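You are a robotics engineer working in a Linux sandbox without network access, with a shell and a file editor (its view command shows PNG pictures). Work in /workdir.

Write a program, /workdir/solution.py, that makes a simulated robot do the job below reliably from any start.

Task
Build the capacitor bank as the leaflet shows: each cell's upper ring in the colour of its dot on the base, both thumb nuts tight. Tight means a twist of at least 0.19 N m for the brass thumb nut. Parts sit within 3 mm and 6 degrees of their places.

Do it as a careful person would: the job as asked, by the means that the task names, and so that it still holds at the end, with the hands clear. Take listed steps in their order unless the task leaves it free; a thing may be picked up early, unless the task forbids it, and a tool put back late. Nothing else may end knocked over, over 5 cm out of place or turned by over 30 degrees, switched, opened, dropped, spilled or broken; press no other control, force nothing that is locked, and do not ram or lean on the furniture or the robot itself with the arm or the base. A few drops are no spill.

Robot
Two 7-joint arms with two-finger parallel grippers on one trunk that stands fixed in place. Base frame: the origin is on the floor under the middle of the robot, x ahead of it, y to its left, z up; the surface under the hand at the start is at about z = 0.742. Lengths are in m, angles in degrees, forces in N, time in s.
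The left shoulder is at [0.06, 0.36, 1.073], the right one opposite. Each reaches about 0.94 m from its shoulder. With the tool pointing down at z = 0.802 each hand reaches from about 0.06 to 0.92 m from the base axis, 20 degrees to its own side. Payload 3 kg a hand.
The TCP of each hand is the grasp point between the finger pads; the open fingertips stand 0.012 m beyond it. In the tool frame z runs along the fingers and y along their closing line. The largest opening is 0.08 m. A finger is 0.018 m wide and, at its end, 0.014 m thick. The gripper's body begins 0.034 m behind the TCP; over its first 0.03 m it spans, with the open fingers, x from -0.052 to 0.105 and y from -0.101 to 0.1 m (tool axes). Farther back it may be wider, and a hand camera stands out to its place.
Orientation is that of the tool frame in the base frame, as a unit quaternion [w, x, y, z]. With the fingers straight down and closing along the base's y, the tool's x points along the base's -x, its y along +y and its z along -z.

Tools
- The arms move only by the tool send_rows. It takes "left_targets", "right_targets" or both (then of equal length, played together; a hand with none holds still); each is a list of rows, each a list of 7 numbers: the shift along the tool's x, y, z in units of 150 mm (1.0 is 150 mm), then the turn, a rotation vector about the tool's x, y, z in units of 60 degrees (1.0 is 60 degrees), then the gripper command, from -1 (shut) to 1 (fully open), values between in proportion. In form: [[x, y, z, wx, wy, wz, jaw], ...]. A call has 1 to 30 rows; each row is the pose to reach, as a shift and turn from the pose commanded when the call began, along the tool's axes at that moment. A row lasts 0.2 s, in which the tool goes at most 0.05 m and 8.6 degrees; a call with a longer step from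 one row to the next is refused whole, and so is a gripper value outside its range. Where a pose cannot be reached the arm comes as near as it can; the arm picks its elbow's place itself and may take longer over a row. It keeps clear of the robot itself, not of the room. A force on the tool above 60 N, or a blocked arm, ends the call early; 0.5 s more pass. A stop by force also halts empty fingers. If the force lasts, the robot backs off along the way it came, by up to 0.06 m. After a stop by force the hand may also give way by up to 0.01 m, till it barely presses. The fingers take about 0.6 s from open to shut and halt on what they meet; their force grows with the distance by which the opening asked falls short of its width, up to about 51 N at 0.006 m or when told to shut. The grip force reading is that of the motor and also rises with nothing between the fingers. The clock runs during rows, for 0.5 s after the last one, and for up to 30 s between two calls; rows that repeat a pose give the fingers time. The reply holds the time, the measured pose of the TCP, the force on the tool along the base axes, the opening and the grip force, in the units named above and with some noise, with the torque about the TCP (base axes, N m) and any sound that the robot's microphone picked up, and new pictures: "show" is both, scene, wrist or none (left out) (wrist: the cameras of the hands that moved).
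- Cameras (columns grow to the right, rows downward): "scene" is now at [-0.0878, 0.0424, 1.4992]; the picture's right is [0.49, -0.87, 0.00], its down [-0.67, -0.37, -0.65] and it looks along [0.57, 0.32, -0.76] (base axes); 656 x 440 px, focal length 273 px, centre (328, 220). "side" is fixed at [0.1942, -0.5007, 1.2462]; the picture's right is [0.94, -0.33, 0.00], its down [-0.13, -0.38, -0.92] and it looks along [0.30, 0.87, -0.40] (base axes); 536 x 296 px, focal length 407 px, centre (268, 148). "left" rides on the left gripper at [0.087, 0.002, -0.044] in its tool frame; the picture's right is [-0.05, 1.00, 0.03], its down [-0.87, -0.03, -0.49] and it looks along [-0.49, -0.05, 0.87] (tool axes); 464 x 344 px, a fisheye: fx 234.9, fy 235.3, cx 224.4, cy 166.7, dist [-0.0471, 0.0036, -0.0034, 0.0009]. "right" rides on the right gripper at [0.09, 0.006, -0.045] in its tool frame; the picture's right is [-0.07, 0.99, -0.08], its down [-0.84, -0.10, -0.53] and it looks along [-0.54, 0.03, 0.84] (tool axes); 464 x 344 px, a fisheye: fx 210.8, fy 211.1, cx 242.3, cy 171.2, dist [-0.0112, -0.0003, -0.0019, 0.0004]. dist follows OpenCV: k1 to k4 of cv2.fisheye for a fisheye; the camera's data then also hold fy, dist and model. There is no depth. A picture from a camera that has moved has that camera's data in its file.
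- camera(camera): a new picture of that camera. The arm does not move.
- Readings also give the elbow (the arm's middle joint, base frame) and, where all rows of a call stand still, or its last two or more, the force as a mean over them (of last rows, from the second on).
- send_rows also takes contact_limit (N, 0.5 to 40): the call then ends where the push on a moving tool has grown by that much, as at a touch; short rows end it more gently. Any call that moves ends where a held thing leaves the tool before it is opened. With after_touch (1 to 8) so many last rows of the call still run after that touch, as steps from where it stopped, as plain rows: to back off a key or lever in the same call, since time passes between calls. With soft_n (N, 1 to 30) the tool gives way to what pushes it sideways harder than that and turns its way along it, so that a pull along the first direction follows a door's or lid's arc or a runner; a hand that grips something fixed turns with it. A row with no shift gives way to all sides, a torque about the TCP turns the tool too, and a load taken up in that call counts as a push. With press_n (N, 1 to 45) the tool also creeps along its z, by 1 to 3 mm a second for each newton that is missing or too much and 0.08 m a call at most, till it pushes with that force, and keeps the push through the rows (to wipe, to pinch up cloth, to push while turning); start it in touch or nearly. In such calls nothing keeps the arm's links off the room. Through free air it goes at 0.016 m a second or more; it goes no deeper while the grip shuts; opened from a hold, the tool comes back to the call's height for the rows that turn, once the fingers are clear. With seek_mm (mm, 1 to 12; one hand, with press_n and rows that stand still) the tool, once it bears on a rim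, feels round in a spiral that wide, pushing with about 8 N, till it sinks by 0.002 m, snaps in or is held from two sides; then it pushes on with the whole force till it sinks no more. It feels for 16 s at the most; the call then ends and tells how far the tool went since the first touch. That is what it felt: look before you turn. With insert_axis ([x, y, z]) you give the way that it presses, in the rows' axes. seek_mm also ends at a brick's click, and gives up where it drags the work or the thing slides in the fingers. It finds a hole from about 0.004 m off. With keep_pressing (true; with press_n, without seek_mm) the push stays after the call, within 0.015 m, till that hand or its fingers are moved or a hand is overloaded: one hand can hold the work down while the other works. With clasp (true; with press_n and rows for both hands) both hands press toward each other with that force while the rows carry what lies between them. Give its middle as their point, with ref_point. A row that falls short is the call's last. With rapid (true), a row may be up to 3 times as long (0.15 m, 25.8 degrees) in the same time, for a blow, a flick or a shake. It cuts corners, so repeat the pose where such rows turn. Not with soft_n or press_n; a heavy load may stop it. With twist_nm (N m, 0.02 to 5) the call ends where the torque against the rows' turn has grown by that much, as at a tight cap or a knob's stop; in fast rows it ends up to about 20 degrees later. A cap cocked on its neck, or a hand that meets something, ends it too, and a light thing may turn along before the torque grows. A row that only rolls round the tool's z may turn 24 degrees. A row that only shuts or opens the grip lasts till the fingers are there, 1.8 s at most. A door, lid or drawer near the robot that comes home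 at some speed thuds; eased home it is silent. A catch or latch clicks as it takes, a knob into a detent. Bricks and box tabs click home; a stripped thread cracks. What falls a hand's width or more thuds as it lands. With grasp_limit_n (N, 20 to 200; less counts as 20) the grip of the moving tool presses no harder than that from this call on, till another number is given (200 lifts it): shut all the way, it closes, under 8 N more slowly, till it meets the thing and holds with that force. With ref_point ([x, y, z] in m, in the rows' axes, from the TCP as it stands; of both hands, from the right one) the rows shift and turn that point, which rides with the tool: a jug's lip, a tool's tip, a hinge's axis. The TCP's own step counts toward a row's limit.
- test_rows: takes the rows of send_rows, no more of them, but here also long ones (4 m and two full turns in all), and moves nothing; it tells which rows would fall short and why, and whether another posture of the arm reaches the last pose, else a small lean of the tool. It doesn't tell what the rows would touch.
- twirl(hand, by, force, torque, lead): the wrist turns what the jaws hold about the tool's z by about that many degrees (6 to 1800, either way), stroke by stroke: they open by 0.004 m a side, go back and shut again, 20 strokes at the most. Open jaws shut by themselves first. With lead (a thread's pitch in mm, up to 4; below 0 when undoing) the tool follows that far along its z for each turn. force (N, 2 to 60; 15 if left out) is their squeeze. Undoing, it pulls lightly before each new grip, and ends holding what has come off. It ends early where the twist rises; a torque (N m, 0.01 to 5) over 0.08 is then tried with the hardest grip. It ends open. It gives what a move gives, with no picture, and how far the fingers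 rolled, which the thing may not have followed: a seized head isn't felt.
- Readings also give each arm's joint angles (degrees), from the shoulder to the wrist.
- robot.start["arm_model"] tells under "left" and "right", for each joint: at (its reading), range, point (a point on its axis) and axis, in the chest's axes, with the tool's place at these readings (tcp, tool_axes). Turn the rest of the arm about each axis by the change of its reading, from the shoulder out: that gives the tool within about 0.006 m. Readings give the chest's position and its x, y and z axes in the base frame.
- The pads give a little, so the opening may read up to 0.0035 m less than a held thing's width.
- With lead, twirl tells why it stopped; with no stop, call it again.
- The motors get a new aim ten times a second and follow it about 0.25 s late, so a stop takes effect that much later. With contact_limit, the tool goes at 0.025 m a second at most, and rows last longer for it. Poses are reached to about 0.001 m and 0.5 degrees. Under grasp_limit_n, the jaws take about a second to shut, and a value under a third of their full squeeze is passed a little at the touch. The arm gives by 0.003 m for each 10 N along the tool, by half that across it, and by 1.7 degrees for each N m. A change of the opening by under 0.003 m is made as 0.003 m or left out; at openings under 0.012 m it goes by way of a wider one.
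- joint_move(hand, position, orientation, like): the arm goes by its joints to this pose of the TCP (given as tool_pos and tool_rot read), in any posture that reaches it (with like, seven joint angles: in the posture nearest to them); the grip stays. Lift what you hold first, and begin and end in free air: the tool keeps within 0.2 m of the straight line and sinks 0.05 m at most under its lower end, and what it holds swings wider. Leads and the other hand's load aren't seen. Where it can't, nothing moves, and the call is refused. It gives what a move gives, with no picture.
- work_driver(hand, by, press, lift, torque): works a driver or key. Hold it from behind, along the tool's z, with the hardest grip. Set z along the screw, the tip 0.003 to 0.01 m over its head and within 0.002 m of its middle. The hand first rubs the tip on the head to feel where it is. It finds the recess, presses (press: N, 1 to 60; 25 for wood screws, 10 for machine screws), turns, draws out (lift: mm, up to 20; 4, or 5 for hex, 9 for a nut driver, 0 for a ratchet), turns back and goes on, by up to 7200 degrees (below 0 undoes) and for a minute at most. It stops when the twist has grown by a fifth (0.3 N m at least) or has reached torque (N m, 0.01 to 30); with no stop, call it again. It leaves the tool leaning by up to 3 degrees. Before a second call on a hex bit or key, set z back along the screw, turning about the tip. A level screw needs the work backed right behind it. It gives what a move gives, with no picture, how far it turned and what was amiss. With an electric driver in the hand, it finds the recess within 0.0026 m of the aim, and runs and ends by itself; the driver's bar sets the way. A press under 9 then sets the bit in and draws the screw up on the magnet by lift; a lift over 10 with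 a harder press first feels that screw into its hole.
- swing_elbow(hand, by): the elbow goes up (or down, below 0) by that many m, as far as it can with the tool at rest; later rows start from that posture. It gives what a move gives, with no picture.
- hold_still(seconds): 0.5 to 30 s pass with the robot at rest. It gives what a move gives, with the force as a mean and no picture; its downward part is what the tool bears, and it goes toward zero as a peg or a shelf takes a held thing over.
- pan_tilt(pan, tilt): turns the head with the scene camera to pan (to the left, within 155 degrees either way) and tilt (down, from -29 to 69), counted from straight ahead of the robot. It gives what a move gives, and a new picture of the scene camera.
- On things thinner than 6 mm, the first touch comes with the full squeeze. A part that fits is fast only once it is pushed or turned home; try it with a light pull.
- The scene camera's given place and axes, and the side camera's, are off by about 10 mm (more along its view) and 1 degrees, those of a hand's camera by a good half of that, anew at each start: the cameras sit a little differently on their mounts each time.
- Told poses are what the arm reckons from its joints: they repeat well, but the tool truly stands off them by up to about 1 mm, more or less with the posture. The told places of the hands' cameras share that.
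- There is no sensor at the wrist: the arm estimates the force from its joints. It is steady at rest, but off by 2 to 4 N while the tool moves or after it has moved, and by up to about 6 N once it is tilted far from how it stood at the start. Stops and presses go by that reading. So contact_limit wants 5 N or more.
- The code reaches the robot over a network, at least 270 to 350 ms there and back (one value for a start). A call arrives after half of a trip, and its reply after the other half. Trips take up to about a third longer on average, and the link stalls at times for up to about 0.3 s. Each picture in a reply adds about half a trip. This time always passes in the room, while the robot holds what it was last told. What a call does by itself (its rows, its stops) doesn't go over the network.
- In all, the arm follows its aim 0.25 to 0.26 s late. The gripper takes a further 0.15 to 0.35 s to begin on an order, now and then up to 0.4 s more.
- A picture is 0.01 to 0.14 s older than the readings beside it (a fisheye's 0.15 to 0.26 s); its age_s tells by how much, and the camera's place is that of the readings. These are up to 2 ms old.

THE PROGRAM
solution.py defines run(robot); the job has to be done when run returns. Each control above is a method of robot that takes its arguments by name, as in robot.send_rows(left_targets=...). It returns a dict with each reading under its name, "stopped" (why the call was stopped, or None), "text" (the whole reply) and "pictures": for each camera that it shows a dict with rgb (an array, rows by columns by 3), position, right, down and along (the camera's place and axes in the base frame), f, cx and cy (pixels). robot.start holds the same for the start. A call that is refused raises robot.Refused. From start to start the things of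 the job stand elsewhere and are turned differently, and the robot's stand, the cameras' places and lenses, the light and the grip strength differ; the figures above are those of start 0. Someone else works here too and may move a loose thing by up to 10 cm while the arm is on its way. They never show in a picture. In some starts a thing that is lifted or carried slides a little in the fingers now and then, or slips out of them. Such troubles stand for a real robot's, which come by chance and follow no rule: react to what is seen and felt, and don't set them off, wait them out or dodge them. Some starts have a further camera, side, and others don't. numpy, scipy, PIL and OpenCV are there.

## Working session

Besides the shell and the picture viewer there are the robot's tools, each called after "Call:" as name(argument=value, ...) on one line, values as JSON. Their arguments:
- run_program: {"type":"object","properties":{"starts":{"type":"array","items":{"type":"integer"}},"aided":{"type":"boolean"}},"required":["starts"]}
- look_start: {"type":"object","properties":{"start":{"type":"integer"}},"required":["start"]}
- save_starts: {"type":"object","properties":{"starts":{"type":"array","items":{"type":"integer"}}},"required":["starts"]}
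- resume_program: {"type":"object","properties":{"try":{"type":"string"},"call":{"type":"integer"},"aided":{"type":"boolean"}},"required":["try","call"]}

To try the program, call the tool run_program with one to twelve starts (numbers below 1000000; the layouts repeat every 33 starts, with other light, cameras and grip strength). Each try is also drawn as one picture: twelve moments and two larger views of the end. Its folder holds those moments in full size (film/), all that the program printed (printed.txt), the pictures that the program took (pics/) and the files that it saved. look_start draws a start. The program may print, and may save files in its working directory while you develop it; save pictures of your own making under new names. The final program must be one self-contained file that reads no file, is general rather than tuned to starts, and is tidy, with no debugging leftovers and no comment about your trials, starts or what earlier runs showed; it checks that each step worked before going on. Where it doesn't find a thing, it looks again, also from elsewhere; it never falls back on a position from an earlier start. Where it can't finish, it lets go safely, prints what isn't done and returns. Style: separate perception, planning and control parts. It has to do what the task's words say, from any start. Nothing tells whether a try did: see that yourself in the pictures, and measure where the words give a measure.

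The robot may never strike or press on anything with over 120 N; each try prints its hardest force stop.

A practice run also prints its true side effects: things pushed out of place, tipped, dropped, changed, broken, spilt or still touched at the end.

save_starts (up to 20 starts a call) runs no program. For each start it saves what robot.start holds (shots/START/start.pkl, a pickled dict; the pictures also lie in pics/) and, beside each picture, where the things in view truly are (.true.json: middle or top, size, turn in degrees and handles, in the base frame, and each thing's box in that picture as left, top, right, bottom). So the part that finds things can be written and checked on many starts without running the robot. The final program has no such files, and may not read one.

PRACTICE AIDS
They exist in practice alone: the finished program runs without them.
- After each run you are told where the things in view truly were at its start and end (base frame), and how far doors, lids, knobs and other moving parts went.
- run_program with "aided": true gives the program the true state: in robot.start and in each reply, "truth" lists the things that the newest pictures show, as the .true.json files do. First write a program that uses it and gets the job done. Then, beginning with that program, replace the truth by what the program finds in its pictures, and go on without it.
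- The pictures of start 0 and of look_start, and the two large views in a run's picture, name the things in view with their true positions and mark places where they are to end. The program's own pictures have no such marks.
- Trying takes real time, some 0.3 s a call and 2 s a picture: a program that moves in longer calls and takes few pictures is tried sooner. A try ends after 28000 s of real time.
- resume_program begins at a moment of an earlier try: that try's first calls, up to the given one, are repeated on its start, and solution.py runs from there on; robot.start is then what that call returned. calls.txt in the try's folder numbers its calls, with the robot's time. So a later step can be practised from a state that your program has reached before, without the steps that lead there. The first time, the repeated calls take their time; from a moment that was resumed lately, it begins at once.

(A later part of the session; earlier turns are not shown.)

Call:
run_program(starts=[1,2,5,8,9,10,12,26], aided=true)

```text
start 1: the program ran to its end; ended at 2226 s after 1434 calls; force stops 0; side effects: none; picture: runs/013_start1/film.png
truly, at the start (base frame, m): blue cell middle [0.833, 0.329, 0.747], turned -127.0 degrees; blue cell middle [0.59, 0.248, 0.771], turned 171.0 degrees; blue cell middle [0.651, 0.322, 0.771], turned 172.0 degrees; blue cell middle [0.608, 0.421, 0.747], turned -142.0 degrees; blue cell middle [0.72, 0.42, 0.747], turned 130.0 degrees; blue cell middle [0.726, 0.263, 0.771], turned 14.0 degrees; copper link middle [0.443, -0.172, 0.747], turned -104.0 degrees; copper link middle [0.488, -0.185, 0.747], turned -104.0 degrees; copper link middle [0.533, -0.202, 0.747], turned 81.0 degrees; copper link middle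 [0.586, -0.21, 0.747], turned -82.0 degrees; copper link middle [0.626, -0.22, 0.747], turned 97.0 degrees; cell frame middle [0.481, 0.064, 0.735], turned 73.0 degrees; clamp bar middle [0.546, 0.04, 0.734], turned 79.0 degrees; red terminal post middle [0.698, -0.058, 0.741], turned -80.0 degrees; black terminal post middle [0.717, -0.271, 0.741], turned 12.0 degrees; brass thumb nut middle [0.452, -0.303, 0.736], turned -117.0 degrees
truly, at the end (base frame, m): blue cell middle [0.833, 0.329, 0.747], turned -127.0 degrees; blue cell middle [0.59, 0.248, 0.771], turned 171.0 degrees; blue cell middle [0.651, 0.322, 0.771], turned 172.0 degrees; blue cell middle [0.608, 0.421, 0.747], turned -142.0 degrees; blue cell middle [0.72, 0.42, 0.747], turned 130.0 degrees; blue cell middle [0.726, 0.263, 0.771], turned 14.0 degrees; copper link middle [0.607, -0.087, 0.746], turned 74.0 degrees; copper link middle [0.651, 0.066, 0.746], turned -106.0 degrees; copper link middle [0.629, -0.01, 0.746], turned 74.0 degrees; copper link middle [0.638, 0.024, 0.752], turned 74.0 degrees; copper link middle [0.626, -0.221, 0.747], turned 97.0 degrees; cell frame middle [0.481, 0.064, 0.735], turned 73.0 degrees; clamp bar middle [0.546, 0.04, 0.734], turned 79.0 degrees; red terminal post middle [0.698, -0.058, 0.741], turned -80.0 degrees; black terminal post middle [0.717, -0.271, 0.741], turned 12.0 degrees; brass thumb nut middle [0.452, -0.303, 0.736], turned -117.0 degrees
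<run_path>.Stuck: too many troubles
cpu 178.6

start 2: the program ran to its end; ended at 1611 s after 1045 calls; force stops 2, the hardest at 138 N; side effects: bank link0 is still touched; picture: runs/013_start2/film.png
truly, at the start (base frame, m): blue cell middle [0.748, 0.158, 0.755], turned -118.0 degrees; blue cell middle [0.629, 0.38, 0.779], turned -121.0 degrees; blue cell middle [0.722, 0.396, 0.779], turned 174.0 degrees; blue cell middle [0.528, 0.344, 0.755], turned 127.0 degrees; blue cell middle [0.748, 0.019, 0.755], turned -8.0 degrees; blue cell middle [0.74, 0.303, 0.779], turned 149.0 degrees; copper link middle [0.484, -0.152, 0.757], turned 82.0 degrees; copper link middle [0.536, -0.163, 0.757], turned 87.0 degrees; copper link middle [0.573, -0.181, 0.757], turned 78.0 degrees; copper link middle [0.62, -0.19, 0.757], turned -94.0 degrees; copper link middle [0.669, -0.204, 0.757], turned 89.0 degrees; cell frame middle [0.537, 0.066, 0.743], turned -108.0 degrees; clamp bar middle [0.448, 0.09, 0.743], turned 78.0 degrees; red terminal post middle [0.752, -0.296, 0.75], turned -44.0 degrees; black terminal post middle [0.51, -0.292, 0.75], turned 128.0 degrees; brass thumb nut middle [0.418, -0.145, 0.745], turned -151.0 degrees
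truly, at the end (base frame, m): blue cell middle [0.748, 0.158, 0.755], turned -118.0 degrees; blue cell middle [0.629, 0.38, 0.779], turned -121.0 degrees; blue cell middle [0.722, 0.396, 0.779], turned 174.0 degrees; blue cell middle [0.528, 0.344, 0.755], turned 127.0 degrees; blue cell middle [0.748, 0.019, 0.755], turned -8.0 degrees; blue cell middle [0.74, 0.303, 0.779], turned 149.0 degrees; copper link middle [0.624, -0.034, 0.9], turned 78.0 degrees; copper link middle [0.626, -0.032, 0.755], turned 78.0 degrees; copper link middle [0.573, -0.181, 0.757], turned 78.0 degrees; copper link middle [0.643, 0.045, 0.755], turned -103.0 degrees; copper link middle [0.66, 0.122, 0.755], turned -103.0 degrees; cell frame middle [0.537, 0.066, 0.743], turned -108.0 degrees; clamp bar middle [0.448, 0.09, 0.743], turned 78.0 degrees; red terminal post middle [0.752, -0.296, 0.75], turned -44.0 degrees; black terminal post middle [0.51, -0.292, 0.75], turned 128.0 degrees; brass thumb nut middle [0.418, -0.145, 0.745], turned -151.0 degrees
<run_path>.Trouble: the right hand did not get down: None
cpu 134.2

start 5: the program ran to its end; ended at 1579 s after 1027 calls; force stops 3, the hardest at 88 N; side effects: none; picture: runs/013_start5/film.png
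truly, at the start (base frame, m): blue cell middle [0.647, 0.252, 0.762], turned -166.0 degrees; blue cell middle [0.499, 0.375, 0.787], turned -95.0 degrees; blue cell middle [0.581, 0.429, 0.787], turned -170.0 degrees; blue cell middle [0.737, 0.347, 0.762], turned 117.0 degrees; blue cell middle [0.626, 0.535, 0.762], turned 138.0 degrees; blue cell middle [0.637, 0.349, 0.787], turned 10.0 degrees; copper link middle [0.372, -0.098, 0.762], turned -67.0 degrees; copper link middle [0.423, -0.109, 0.762], turned -80.0 degrees; copper link middle [0.479, -0.107, 0.762], turned -98.0 degrees; copper link middle [0.529, -0.108, 0.762], turned 77.0 degrees; copper link middle [0.575, -0.118, 0.762], turned 65.0 degrees; cell frame middle [0.424, 0.148, 0.749], turned -96.0 degrees; clamp bar middle [0.344, 0.122, 0.749], turned -99.0 degrees; red terminal post middle [0.303, -0.11, 0.756], turned -162.0 degrees; black terminal post middle [0.474, -0.266, 0.756], turned 77.0 degrees; brass thumb nut middle [0.395, -0.252, 0.751], turned -158.0 degrees
truly, at the end (base frame, m): blue cell middle [0.647, 0.252, 0.762], turned -166.0 degrees; blue cell middle [0.499, 0.375, 0.787], turned -95.0 degrees; blue cell middle [0.581, 0.429, 0.787], turned -170.0 degrees; blue cell middle [0.737, 0.347, 0.762], turned 117.0 degrees; blue cell middle [0.626, 0.535, 0.762], turned 138.0 degrees; blue cell middle [0.637, 0.349, 0.787], turned 10.0 degrees; copper link middle [0.382, -0.109, 0.762], turned -79.0 degrees; copper link middle [0.43, -0.131, 0.762], turned -93.0 degrees; copper link middle [0.566, 0.035, 0.748], turned -74.0 degrees; copper link middle [0.46, 0.049, 0.769], turned 136.0 degrees; copper link middle [0.519, -0.009, 0.767], turned 136.0 degrees; cell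 frame middle [0.4, 0.134, 0.749], turned -92.0 degrees; clamp bar middle [0.343, 0.122, 0.749], turned -99.0 degrees; red terminal post middle [0.303, -0.11, 0.756], turned -162.0 degrees; black terminal post middle [0.474, -0.266, 0.756], turned 77.0 degrees; brass thumb nut middle [0.395, -0.252, 0.751], turned -158.0 degrees
<run_path>.Stuck: too many troubles
cpu 129.8

start 8: the program ran to its end; ended at 1387 s after 910 calls; force stops 0; side effects: bank link1 is still touched; picture: runs/013_start8/film.png
truly, at the start (base frame, m): blue cell middle [0.533, 0.769, 0.763], turned -32.0 degrees; blue cell middle [0.351, 0.609, 0.788], turned -82.0 degrees; blue cell middle [0.417, 0.679, 0.788], turned 16.0 degrees; blue cell middle [0.329, 0.773, 0.763], turned 65.0 degrees; blue cell middle [0.422, 0.774, 0.763], turned 96.0 degrees; blue cell middle [0.489, 0.615, 0.788], turned -174.0 degrees; copper link middle [0.307, 0.13, 0.763], turned -99.0 degrees; copper link middle [0.365, 0.145, 0.763], turned -73.0 degrees; copper link middle [0.415, 0.15, 0.763], turned -80.0 degrees; copper link middle [0.47, 0.162, 0.763], turned 118.0 degrees; copper link middle [0.525, 0.174, 0.763], turned -53.0 degrees; cell frame middle [0.378, 0.356, 0.751], turned -83.0 degrees; clamp bar middle [0.279, 0.367, 0.751], turned -94.0 degrees; red terminal post middle [0.643, 0.094, 0.757], turned -58.0 degrees; black terminal post middle [0.624, 0.017, 0.757], turned -68.0 degrees; brass thumb nut middle [0.486, 0.046, 0.753], turned 165.0 degrees
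truly, at the end (base frame, m): blue cell middle [0.533, 0.769, 0.763], turned -32.0 degrees; blue cell middle [0.351, 0.609, 0.788], turned -82.0 degrees; blue cell middle [0.417, 0.679, 0.788], turned 16.0 degrees; blue cell middle [0.329, 0.773, 0.763], turned 65.0 degrees; blue cell middle [0.422, 0.774, 0.763], turned 96.0 degrees; blue cell middle [0.489, 0.615, 0.788], turned -174.0 degrees; copper link middle [0.462, 0.492, 0.763], turned 92.0 degrees; copper link middle [0.568, 0.067, 0.81], turned -132.0 degrees; copper link middle [0.467, 0.331, 0.763], turned -88.0 degrees; copper link middle [0.464, 0.412, 0.763], turned -88.0 degrees; copper link middle [0.525, 0.174, 0.763], turned -54.0 degrees; cell frame middle [0.378, 0.356, 0.751], turned -83.0 degrees; clamp bar middle [0.279, 0.367, 0.751], turned -94.0 degrees; red terminal post middle [0.643, 0.094, 0.757], turned -58.0 degrees; black terminal post middle [0.624, 0.017, 0.757], turned -68.0 degrees; brass thumb nut middle [0.486, 0.046, 0.753], turned 165.0 degrees
<run_path>.Trouble: the left hand did not get down: stopped in row 11 (left hand): the arm was blocked (hand on something outside); the commanded pose is now the measured one
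cpu 109.1

start 9: the program ran to its end; ended at 1635 s after 999 calls; force stops 0; side effects: none; picture: runs/013_start9/film.png
truly, at the start (base frame, m): blue cell middle [0.62, 0.714, 0.752], turned 28.0 degrees; blue cell middle [0.529, 0.543, 0.778], turned -128.0 degrees; blue cell middle [0.602, 0.617, 0.778], turned -23.0 degrees; blue cell middle [0.506, 0.68, 0.752], turned -79.0 degrees; blue cell middle [0.761, 0.665, 0.752], turned 86.0 degrees; blue cell middle [0.678, 0.546, 0.778], turned 113.0 degrees; copper link middle [0.568, 0.074, 0.751], turned 87.0 degrees; copper link middle [0.626, 0.071, 0.751], turned -80.0 degrees; copper link middle [0.681, 0.06, 0.751], turned -116.0 degrees; copper link middle [0.727, 0.049, 0.751], turned 68.0 degrees; copper link middle [0.785, 0.041, 0.751], turned -86.0 degrees; cell frame middle [0.578, 0.329, 0.738], turned 101.0 degrees; clamp bar middle [0.498, 0.305, 0.738], turned -86.0 degrees; red terminal post middle [0.834, -0.031, 0.745], turned -71.0 degrees; black terminal post middle [0.632, 0.141, 0.745], turned -59.0 degrees; brass thumb nut middle [0.538, -0.068, 0.741], turned -28.0 degrees
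truly, at the end (base frame, m): blue cell middle [0.62, 0.714, 0.752], turned 28.0 degrees; blue cell middle [0.529, 0.543, 0.778], turned -128.0 degrees; blue cell middle [0.602, 0.617, 0.778], turned -23.0 degrees; blue cell middle [0.506, 0.68, 0.752], turned -79.0 degrees; blue cell middle [0.761, 0.665, 0.752], turned 86.0 degrees; blue cell middle [0.678, 0.546, 0.778], turned 113.0 degrees; copper link middle [0.65, 0.405, 0.737], turned -76.0 degrees; copper link middle [0.651, 0.404, 0.743], turned 100.0 degrees; copper link middle [0.682, 0.06, 0.751], turned -115.0 degrees; copper link middle [0.569, 0.355, 0.761], turned -57.0 degrees; copper link middle [0.663, 0.209, 0.755], turned -57.0 degrees; cell frame middle [0.576, 0.321, 0.738], turned 98.0 degrees; clamp bar middle [0.498, 0.305, 0.738], turned -86.0 degrees; red terminal post middle [0.834, -0.031, 0.745], turned -71.0 degrees; black terminal post middle [0.632, 0.141, 0.745], turned -59.0 degrees; brass thumb nut middle [0.538, -0.068, 0.741], turned -28.0 degrees
<run_path>.Stuck: too many troubles
cpu 213.5

start 10: the program ran to its end; ended at 1568 s after 966 calls; force stops 0; side effects: bank link4 is still touched; picture: runs/013_start10/film.png
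truly, at the start (base frame, m): blue cell middle [0.781, 0.321, 0.755], turned -150.0 degrees; blue cell middle [0.624, 0.442, 0.781], turned 2.0 degrees; blue cell middle [0.707, 0.499, 0.781], turned 136.0 degrees; blue cell middle [0.508, 0.416, 0.755], turned 160.0 degrees; blue cell middle [0.506, 0.539, 0.755], turned 100.0 degrees; blue cell middle [0.768, 0.417, 0.781], turned 139.0 degrees; copper link middle [0.569, -0.039, 0.754], turned -94.0 degrees; copper link middle [0.623, -0.036, 0.754], turned -104.0 degrees; copper link middle [0.671, -0.034, 0.754], turned -102.0 degrees; copper link middle [0.728, -0.034, 0.754], turned -105.0 degrees; copper link middle [0.771, -0.027, 0.754], turned -111.0 degrees; cell frame middle [0.611, 0.187, 0.742], turned -81.0 degrees; clamp bar middle [0.532, 0.202, 0.742], turned -76.0 degrees; red terminal post middle [0.772, 0.192, 0.749], turned 64.0 degrees; black terminal post middle [0.767, -0.142, 0.749], turned 177.0 degrees; brass thumb nut middle [0.638, -0.12, 0.744], turned 135.0 degrees
truly, at the end (base frame, m): blue cell middle [0.781, 0.321, 0.755], turned -150.0 degrees; blue cell middle [0.624, 0.442, 0.781], turned 2.0 degrees; blue cell middle [0.707, 0.499, 0.781], turned 136.0 degrees; blue cell middle [0.508, 0.416, 0.755], turned 160.0 degrees; blue cell middle [0.506, 0.539, 0.755], turned 100.0 degrees; blue cell middle [0.768, 0.417, 0.781], turned 139.0 degrees; copper link middle [0.713, 0.11, 0.755], turned -86.0 degrees; copper link middle [0.701, 0.28, 0.755], turned -86.0 degrees; copper link middle [0.707, 0.196, 0.755], turned 93.0 degrees; copper link middle [0.728, -0.032, 0.754], turned -105.0 degrees; copper link middle [0.554, -0.155, 0.937], turned 139.0 degrees; cell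 frame middle [0.611, 0.187, 0.742], turned -81.0 degrees; clamp bar middle [0.532, 0.202, 0.742], turned -76.0 degrees; red terminal post middle [0.772, 0.192, 0.749], turned 64.0 degrees; black terminal post middle [0.767, -0.142, 0.749], turned 177.0 degrees; brass thumb nut middle [0.638, -0.12, 0.744], turned 135.0 degrees
<run_path>.Lost: the link has slipped
cpu 122.3

start 12: the program ran to its end; ended at 739 s after 420 calls; force stops 0; side effects: bank cell0 is still touched; picture: runs/013_start12/film.png
truly, at the start (base frame, m): blue cell middle [0.812, 0.265, 0.761], turned -63.0 degrees; blue cell middle [0.526, 0.304, 0.788], turned -160.0 degrees; blue cell middle [0.606, 0.371, 0.788], turned -110.0 degrees; blue cell middle [0.714, 0.064, 0.761], turned 152.0 degrees; blue cell middle [0.801, 0.34, 0.761], turned -99.0 degrees; blue cell middle [0.674, 0.292, 0.788], turned 35.0 degrees; copper link middle [0.415, -0.212, 0.761], turned 72.0 degrees; copper link middle [0.467, -0.22, 0.761], turned 53.0 degrees; copper link middle [0.514, -0.226, 0.761], turned 72.0 degrees; copper link middle [0.572, -0.232, 0.761], turned -126.0 degrees; copper link middle [0.621, -0.241, 0.761], turned -126.0 degrees; cell frame middle [0.516, 0.016, 0.748], turned -100.0 degrees; clamp bar middle [0.439, 0.039, 0.748], turned -96.0 degrees; red terminal post middle [0.535, -0.325, 0.755], turned 136.0 degrees; black terminal post middle [0.685, -0.074, 0.755], turned -112.0 degrees; brass thumb nut middle [0.696, -0.149, 0.75], turned 106.0 degrees
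truly, at the end (base frame, m): blue cell middle [0.814, 0.263, 0.907], turned -61.0 degrees; blue cell middle [0.526, 0.304, 0.788], turned -160.0 degrees; blue cell middle [0.606, 0.371, 0.788], turned -110.0 degrees; blue cell middle [0.721, 0.069, 0.761], turned 157.0 degrees; blue cell middle [0.611, -0.03, 0.799], turned 23.0 degrees; blue cell middle [0.674, 0.292, 0.788], turned 35.0 degrees; copper link middle [0.415, -0.212, 0.761], turned 72.0 degrees; copper link middle [0.608, -0.051, 0.761], turned -98.0 degrees; copper link middle [0.62, 0.035, 0.761], turned 82.0 degrees; copper link middle [0.632, 0.122, 0.761], turned 82.0 degrees; copper link middle [0.621, -0.244, 0.761], turned -126.0 degrees; cell frame middle [0.62, 0.035, 0.779], turned -98.0 degrees; clamp bar middle [0.439, 0.039, 0.748], turned -96.0 degrees; red terminal post middle [0.535, -0.325, 0.755], turned 136.0 degrees; black terminal post middle [0.685, -0.074, 0.755], turned -112.0 degrees; brass thumb nut middle [0.696, -0.149, 0.75], turned 106.0 degrees
<run_path>.Lost: the cell has slipped
cpu 89.6

start 26: the program ran to its end; ended at 671 s after 402 calls; force stops 1, the hardest at 80 N; side effects: bank cell4 is still touched; picture: runs/013_start26/film.png
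truly, at the start (base frame, m): blue cell middle [0.425, 0.639, 0.756], turned 21.0 degrees; blue cell middle [0.407, 0.474, 0.782], turned -90.0 degrees; blue cell middle [0.463, 0.557, 0.782], turned -177.0 degrees; blue cell middle [0.632, 0.596, 0.756], turned -111.0 degrees; blue cell middle [0.29, 0.436, 0.756], turned 153.0 degrees; blue cell middle [0.548, 0.503, 0.782], turned 91.0 degrees; copper link middle [0.432, -0.02, 0.755], turned -76.0 degrees; copper link middle [0.481, -0.016, 0.755], turned 104.0 degrees; copper link middle [0.533, -0.013, 0.755], turned -84.0 degrees; copper link middle [0.59, -0.017, 0.755], turned -90.0 degrees; copper link middle [0.647, -0.009, 0.755], turned 105.0 degrees; cell frame middle [0.439, 0.243, 0.743], turned -82.0 degrees; clamp bar middle [0.353, 0.214, 0.743], turned -91.0 degrees; red terminal post middle [0.73, 0.004, 0.75], turned -117.0 degrees; black terminal post middle [0.749, -0.096, 0.75], turned -50.0 degrees; brass thumb nut middle [0.581, -0.13, 0.745], turned 163.0 degrees
truly, at the end (base frame, m): blue cell middle [0.425, 0.639, 0.756], turned 21.0 degrees; blue cell middle [0.407, 0.474, 0.782], turned -90.0 degrees; blue cell middle [0.463, 0.557, 0.782], turned -177.0 degrees; blue cell middle [0.632, 0.596, 0.756], turned -111.0 degrees; blue cell middle [0.288, 0.436, 0.898], turned 148.0 degrees; blue cell middle [0.548, 0.503, 0.782], turned 91.0 degrees; copper link middle [0.505, 0.344, 0.756], turned 99.0 degrees; copper link middle [0.52, 0.262, 0.756], turned 99.0 degrees; copper link middle [0.533, 0.179, 0.756], turned -81.0 degrees; copper link middle [0.59, -0.018, 0.755], turned -90.0 degrees; copper link middle [0.647, -0.01, 0.755], turned 105.0 degrees; cell frame middle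 [0.519, 0.261, 0.773], turned -81.0 degrees; clamp bar middle [0.353, 0.214, 0.743], turned -91.0 degrees; red terminal post middle [0.73, 0.004, 0.75], turned -117.0 degrees; black terminal post middle [0.749, -0.096, 0.75], turned -50.0 degrees; brass thumb nut middle [0.581, -0.13, 0.745], turned 163.0 degrees
<run_path>.Lost: the cell has slipped
cpu 78.9
```

```bash
cd /workdir; cat > dev/o.sh <<'EOF'
#!/bin/bash
# o.sh run from to : compact log lines
sed -n "${2:-1},${3:-9999}p" /workdir/runs/$1/out.txt | sed 's/  */ /g; s/\[ /[/g; s/ \]/]/g; s/base base/base/; s/-0\. /0 /g; s/0\. /0 /g; s/-\?0\.\]/0]/g' | cut -c1-${W:-130}
EOF
chmod +x dev/o.sh; dev/o.sh 013_start1 1 24; echo; dev/o.sh 013_start10 1 16; grep -h STOP runs/013*/out.txt | cut -c1-170
```

```text
right hand: link to lower link 2
 [84] t=116 cost 0.2 at [487.6 -186.04 749.45] tilt 0/0 grip [0 0 9.65]
 [87] see link d [-0.3 -1. -0.1] r [0 0 -0.3] sup 0.67 0.45
 grip 0.0179 0.01899573097536365 0.03299573097536365
 [93] held link d [-1.9 0.1 2.] r [-0.1 0 0] sup 0.79 0.00
 [93] base d [-0.2 0.6 -0.5] r [0 0 -0.1] sup 0.84 0.00
 [95] held link d [-0.4 -0.1 0.3] r [-0.1 -0.1 0] sup 0.72 0.00
 [95] base d [-0.2 0.1 -0.6] r [0 0 0] sup 0.78 0.00
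 trim [-0.55 -0.04 5.74] [0.29 -0.04 0.1]
 [101] held link d [0 0 0] r [0 0 0] sup 0.70 0.00
 tool miss [-0.59 0.15 2.85] [1.9 -0.3 0.2] True in hand 0.6 3.0 0.4
 [103] held link d [-1.1 0 0.7] r [-0.1 -0.3 0] sup 0.70 0.00
 [103] base d [0.1 0.2 -0.6] r [0 0 0] sup 0.78 0.00
 trim [0.11 -0.6 6.06] [0.06 -0.01 0.06]
 [109] held link d [0.9 0 -0.5] r [0 0.3 -0.1] sup 0.66 0.00
 tool miss [0.23 -0.68 2.29] [0.2 -0.8 0.9] True in hand 1.5 2.9 0.2
 [111] held link d [0.2 0 -0.1] r [-0.1 0.3 0.1] sup 0.71 0.00
 [111] base d [-0.1 0 -0.6] r [0 0 0] sup 0.79 0.00
 trim [0.63 -0.17 6.15] [0.2 0.33 -0.45]
 [117] held link d [0.3 0 -0.2] r [0 0 0] sup 0.70 0.00
 tool miss [0.7 0.08 3.13] [-0.6 -0.9 0.1] True in hand 1.3 3.4 0.4
 [119] held link d [-0.3 0 0.2] r [-0.1 0 0] sup 0.72 0.00
 [119] base d [0.1 -0.1 -0.5] r [0 0 0] sup 0.77 0.00
 trim [-0.46 -0.59 6.02] [0.23 -0.16 -0.04]

left hand: link to lower link 2
 [83] t=116 cost 1.5 at [671.23 -35.25 756.96] tilt 10/10 grip [0 0 10.85]
 [87] see link d [-1. 0.5 0] r [0 0 0.7] sup 0.61 0.37
 grip 0.0191 0.02023115536669303 0.030231155366693033
 [93] held link d [-1.5 0.1 1.8] r [0 0.3 0.1] sup 0.79 0.00
 [93] base d [0.1 -0.1 0.1] r [0 0 0] sup 0.75 0.00
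 [95] held link d [-0.1 0 0] r [0 0 0] sup 0.72 0.00
 [95] base d [0.4 0 -0.1] r [0 0 0] sup 0.72 0.00
 trim [-0.04 -0.4 6.97] [-0.14 0.41 0.22]
 [101] held link d [1.9 0.1 -1.3] r [0 1.4 0] sup 0.68 0.00
 tool miss [0.27 -0.35 -0.06] [0.5 0.3 0.6] False in hand 1.3 2.4 1.5
 [109] base d [-0.7 0.1 -0.1] r [0 0 0.1] sup 0.62 0.00
 [109] base d [-0.8 0.3 0.1] r [0 0 0] sup 0.70 0.00
 [109] see link d [-0.3 -0.8 0] r [-3.1 -9. 0.1] sup 0.81 0.35
 lower link 2 [0.49 2.79 8.8] [-0.3 0.39 0.75]
trouble: the lower link 2 does not sit right
   [974] send_rows STOP stopped in row 2 (right hand): the force on the tool passed its limit at 70 N (the readings are from after the stop); the commanded pose is now th
   [977] send_rows STOP stopped in row 3 (right hand): the force on the tool passed its limit at 138 N (the readings are from after the stop); the commanded pose is now t
   [303] send_rows STOP stopped in row 6 (right hand): the force on the tool passed its limit at 80 N (the readings are from after the stop); the commanded pose is now th
   [867] send_rows STOP stopped in row 3 (left hand): the force on the tool passed its limit at 87 N (the readings are from after the stop); the commanded pose is now the
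   [868] send_rows STOP stopped in row 2 (left hand): the force on the tool passed its limit at 88 N (the readings are from after the stop); the commanded pose is now the
   [872] send_rows STOP stopped in row 3 (left hand): the force on the tool passed its limit at 75 N (the readings are from after the stop); the commanded pose is now the
   [892] send_rows STOP stopped in row 4 (left hand): the arm was blocked (hand on something outside); the commanded pose is now the measured one
   [893] send_rows STOP stopped in row 2 (left hand): the arm was blocked (hand on something outside); the commanded pose is now the measured one
   [894] send_rows STOP stopped in row 2 (left hand): the arm was blocked (hand on something outside); the commanded pose is now the measured one
   [895] send_rows STOP stopped in row 2 (left hand): the arm was blocked (hand on something outside); the commanded pose is now the measured one
   [896] send_rows STOP stopped in row 20 (left hand): the arm was blocked (hand on something outside); the commanded pose is now the measured one
   [908] send_rows STOP stopped in row 3 (left hand): the arm was blocked (hand on something outside); the commanded pose is now the measured one
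   [909] send_rows STOP stopped in row 4 (left hand): the arm was blocked (hand on something outside); the commanded pose is now the measured one
   [910] send_rows STOP stopped in row 3 (left hand): the arm was blocked (hand on something outside); the commanded pose is now the measured one
   [911] send_rows STOP stopped in row 3 (left hand): the arm was blocked (hand on something outside); the commanded pose is now the measured one
   [912] send_rows STOP stopped in row 5 (left hand): the arm was blocked (hand on something outside); the commanded pose is now the measured one
   [914] send_rows STOP stopped in row 4 (left hand): the arm was blocked; the commanded pose is now the measured one
   [869] send_rows STOP stopped in row 5 (left hand): the arm was blocked (hand on something outside); the commanded pose is now the measured one
   [870] send_rows STOP stopped in row 2 (left hand): the arm was blocked (hand on something outside); the commanded pose is now the measured one
   [871] send_rows STOP stopped in row 2 (left hand): the arm was blocked (hand on something outside); the commanded pose is now the measured one
   [873] send_rows STOP stopped in row 3 (left hand): the arm was blocked (hand on something outside); the commanded pose is now the measured one
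   [910] send_rows STOP stopped in row 11 (left hand): the arm was blocked (hand on something outside); the commanded pose is now the measured one
   [786] send_rows STOP stopped in row 7 (left hand): the arm was blocked (hand on something outside); the commanded pose is now the measured one
   [787] send_rows STOP stopped in row 2 (left hand): the arm was blocked (hand on something outside); the commanded pose is now the measured one
   [788] send_rows STOP stopped in row 2 (left hand): the arm was blocked (hand on something outside); the commanded pose is now the measured one
   [789] send_rows STOP stopped in row 2 (left hand): the arm was blocked (hand on something outside); the commanded pose is now the measured one
   [790] send_rows STOP stopped in row 20 (left hand): the arm was blocked (hand on something outside); the commanded pose is now the measured one
```

```bash
cd /workdir && ls && wc -l src/*.py dev/*.py
```

```text
dev
pics
runs
shots
solution.py
src
start0
v
    85 src/a_head.py
   284 src/b_shapes.py
   142 src/c_view.py
    86 src/d_fit.py
   105 src/d_gcal.py
   359 src/e_find.py
   111 src/f_kin.py
   268 src/g_plan.py
    87 src/h_arm.py
   366 src/i_job.py
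    37 dev/ba0.py
    15 dev/ba1.py
     4 dev/build.py
    24 dev/cam0.py
    25 dev/dimfit.py
    42 dev/dims.py
    35 dev/dots0.py
    10 dev/e1.py
    32 dev/e2.py
    22 dev/e3.py
    40 dev/e4.py
     7 dev/ed.py
    21 dev/exp1.py
    32 dev/kin0.py
    49 dev/lib0.py
    17 dev/mont.py
    31 dev/off.py
     6 dev/quiet.py
    37 dev/rec.py
    15 dev/rect.py
    27 dev/rough.py
    20 dev/show.py
  1893 dev/sol.py
    48 dev/survey0.py
    29 dev/tfind.py
    23 dev/tplan.py
     6 dev/truth.py
  4440 total
```

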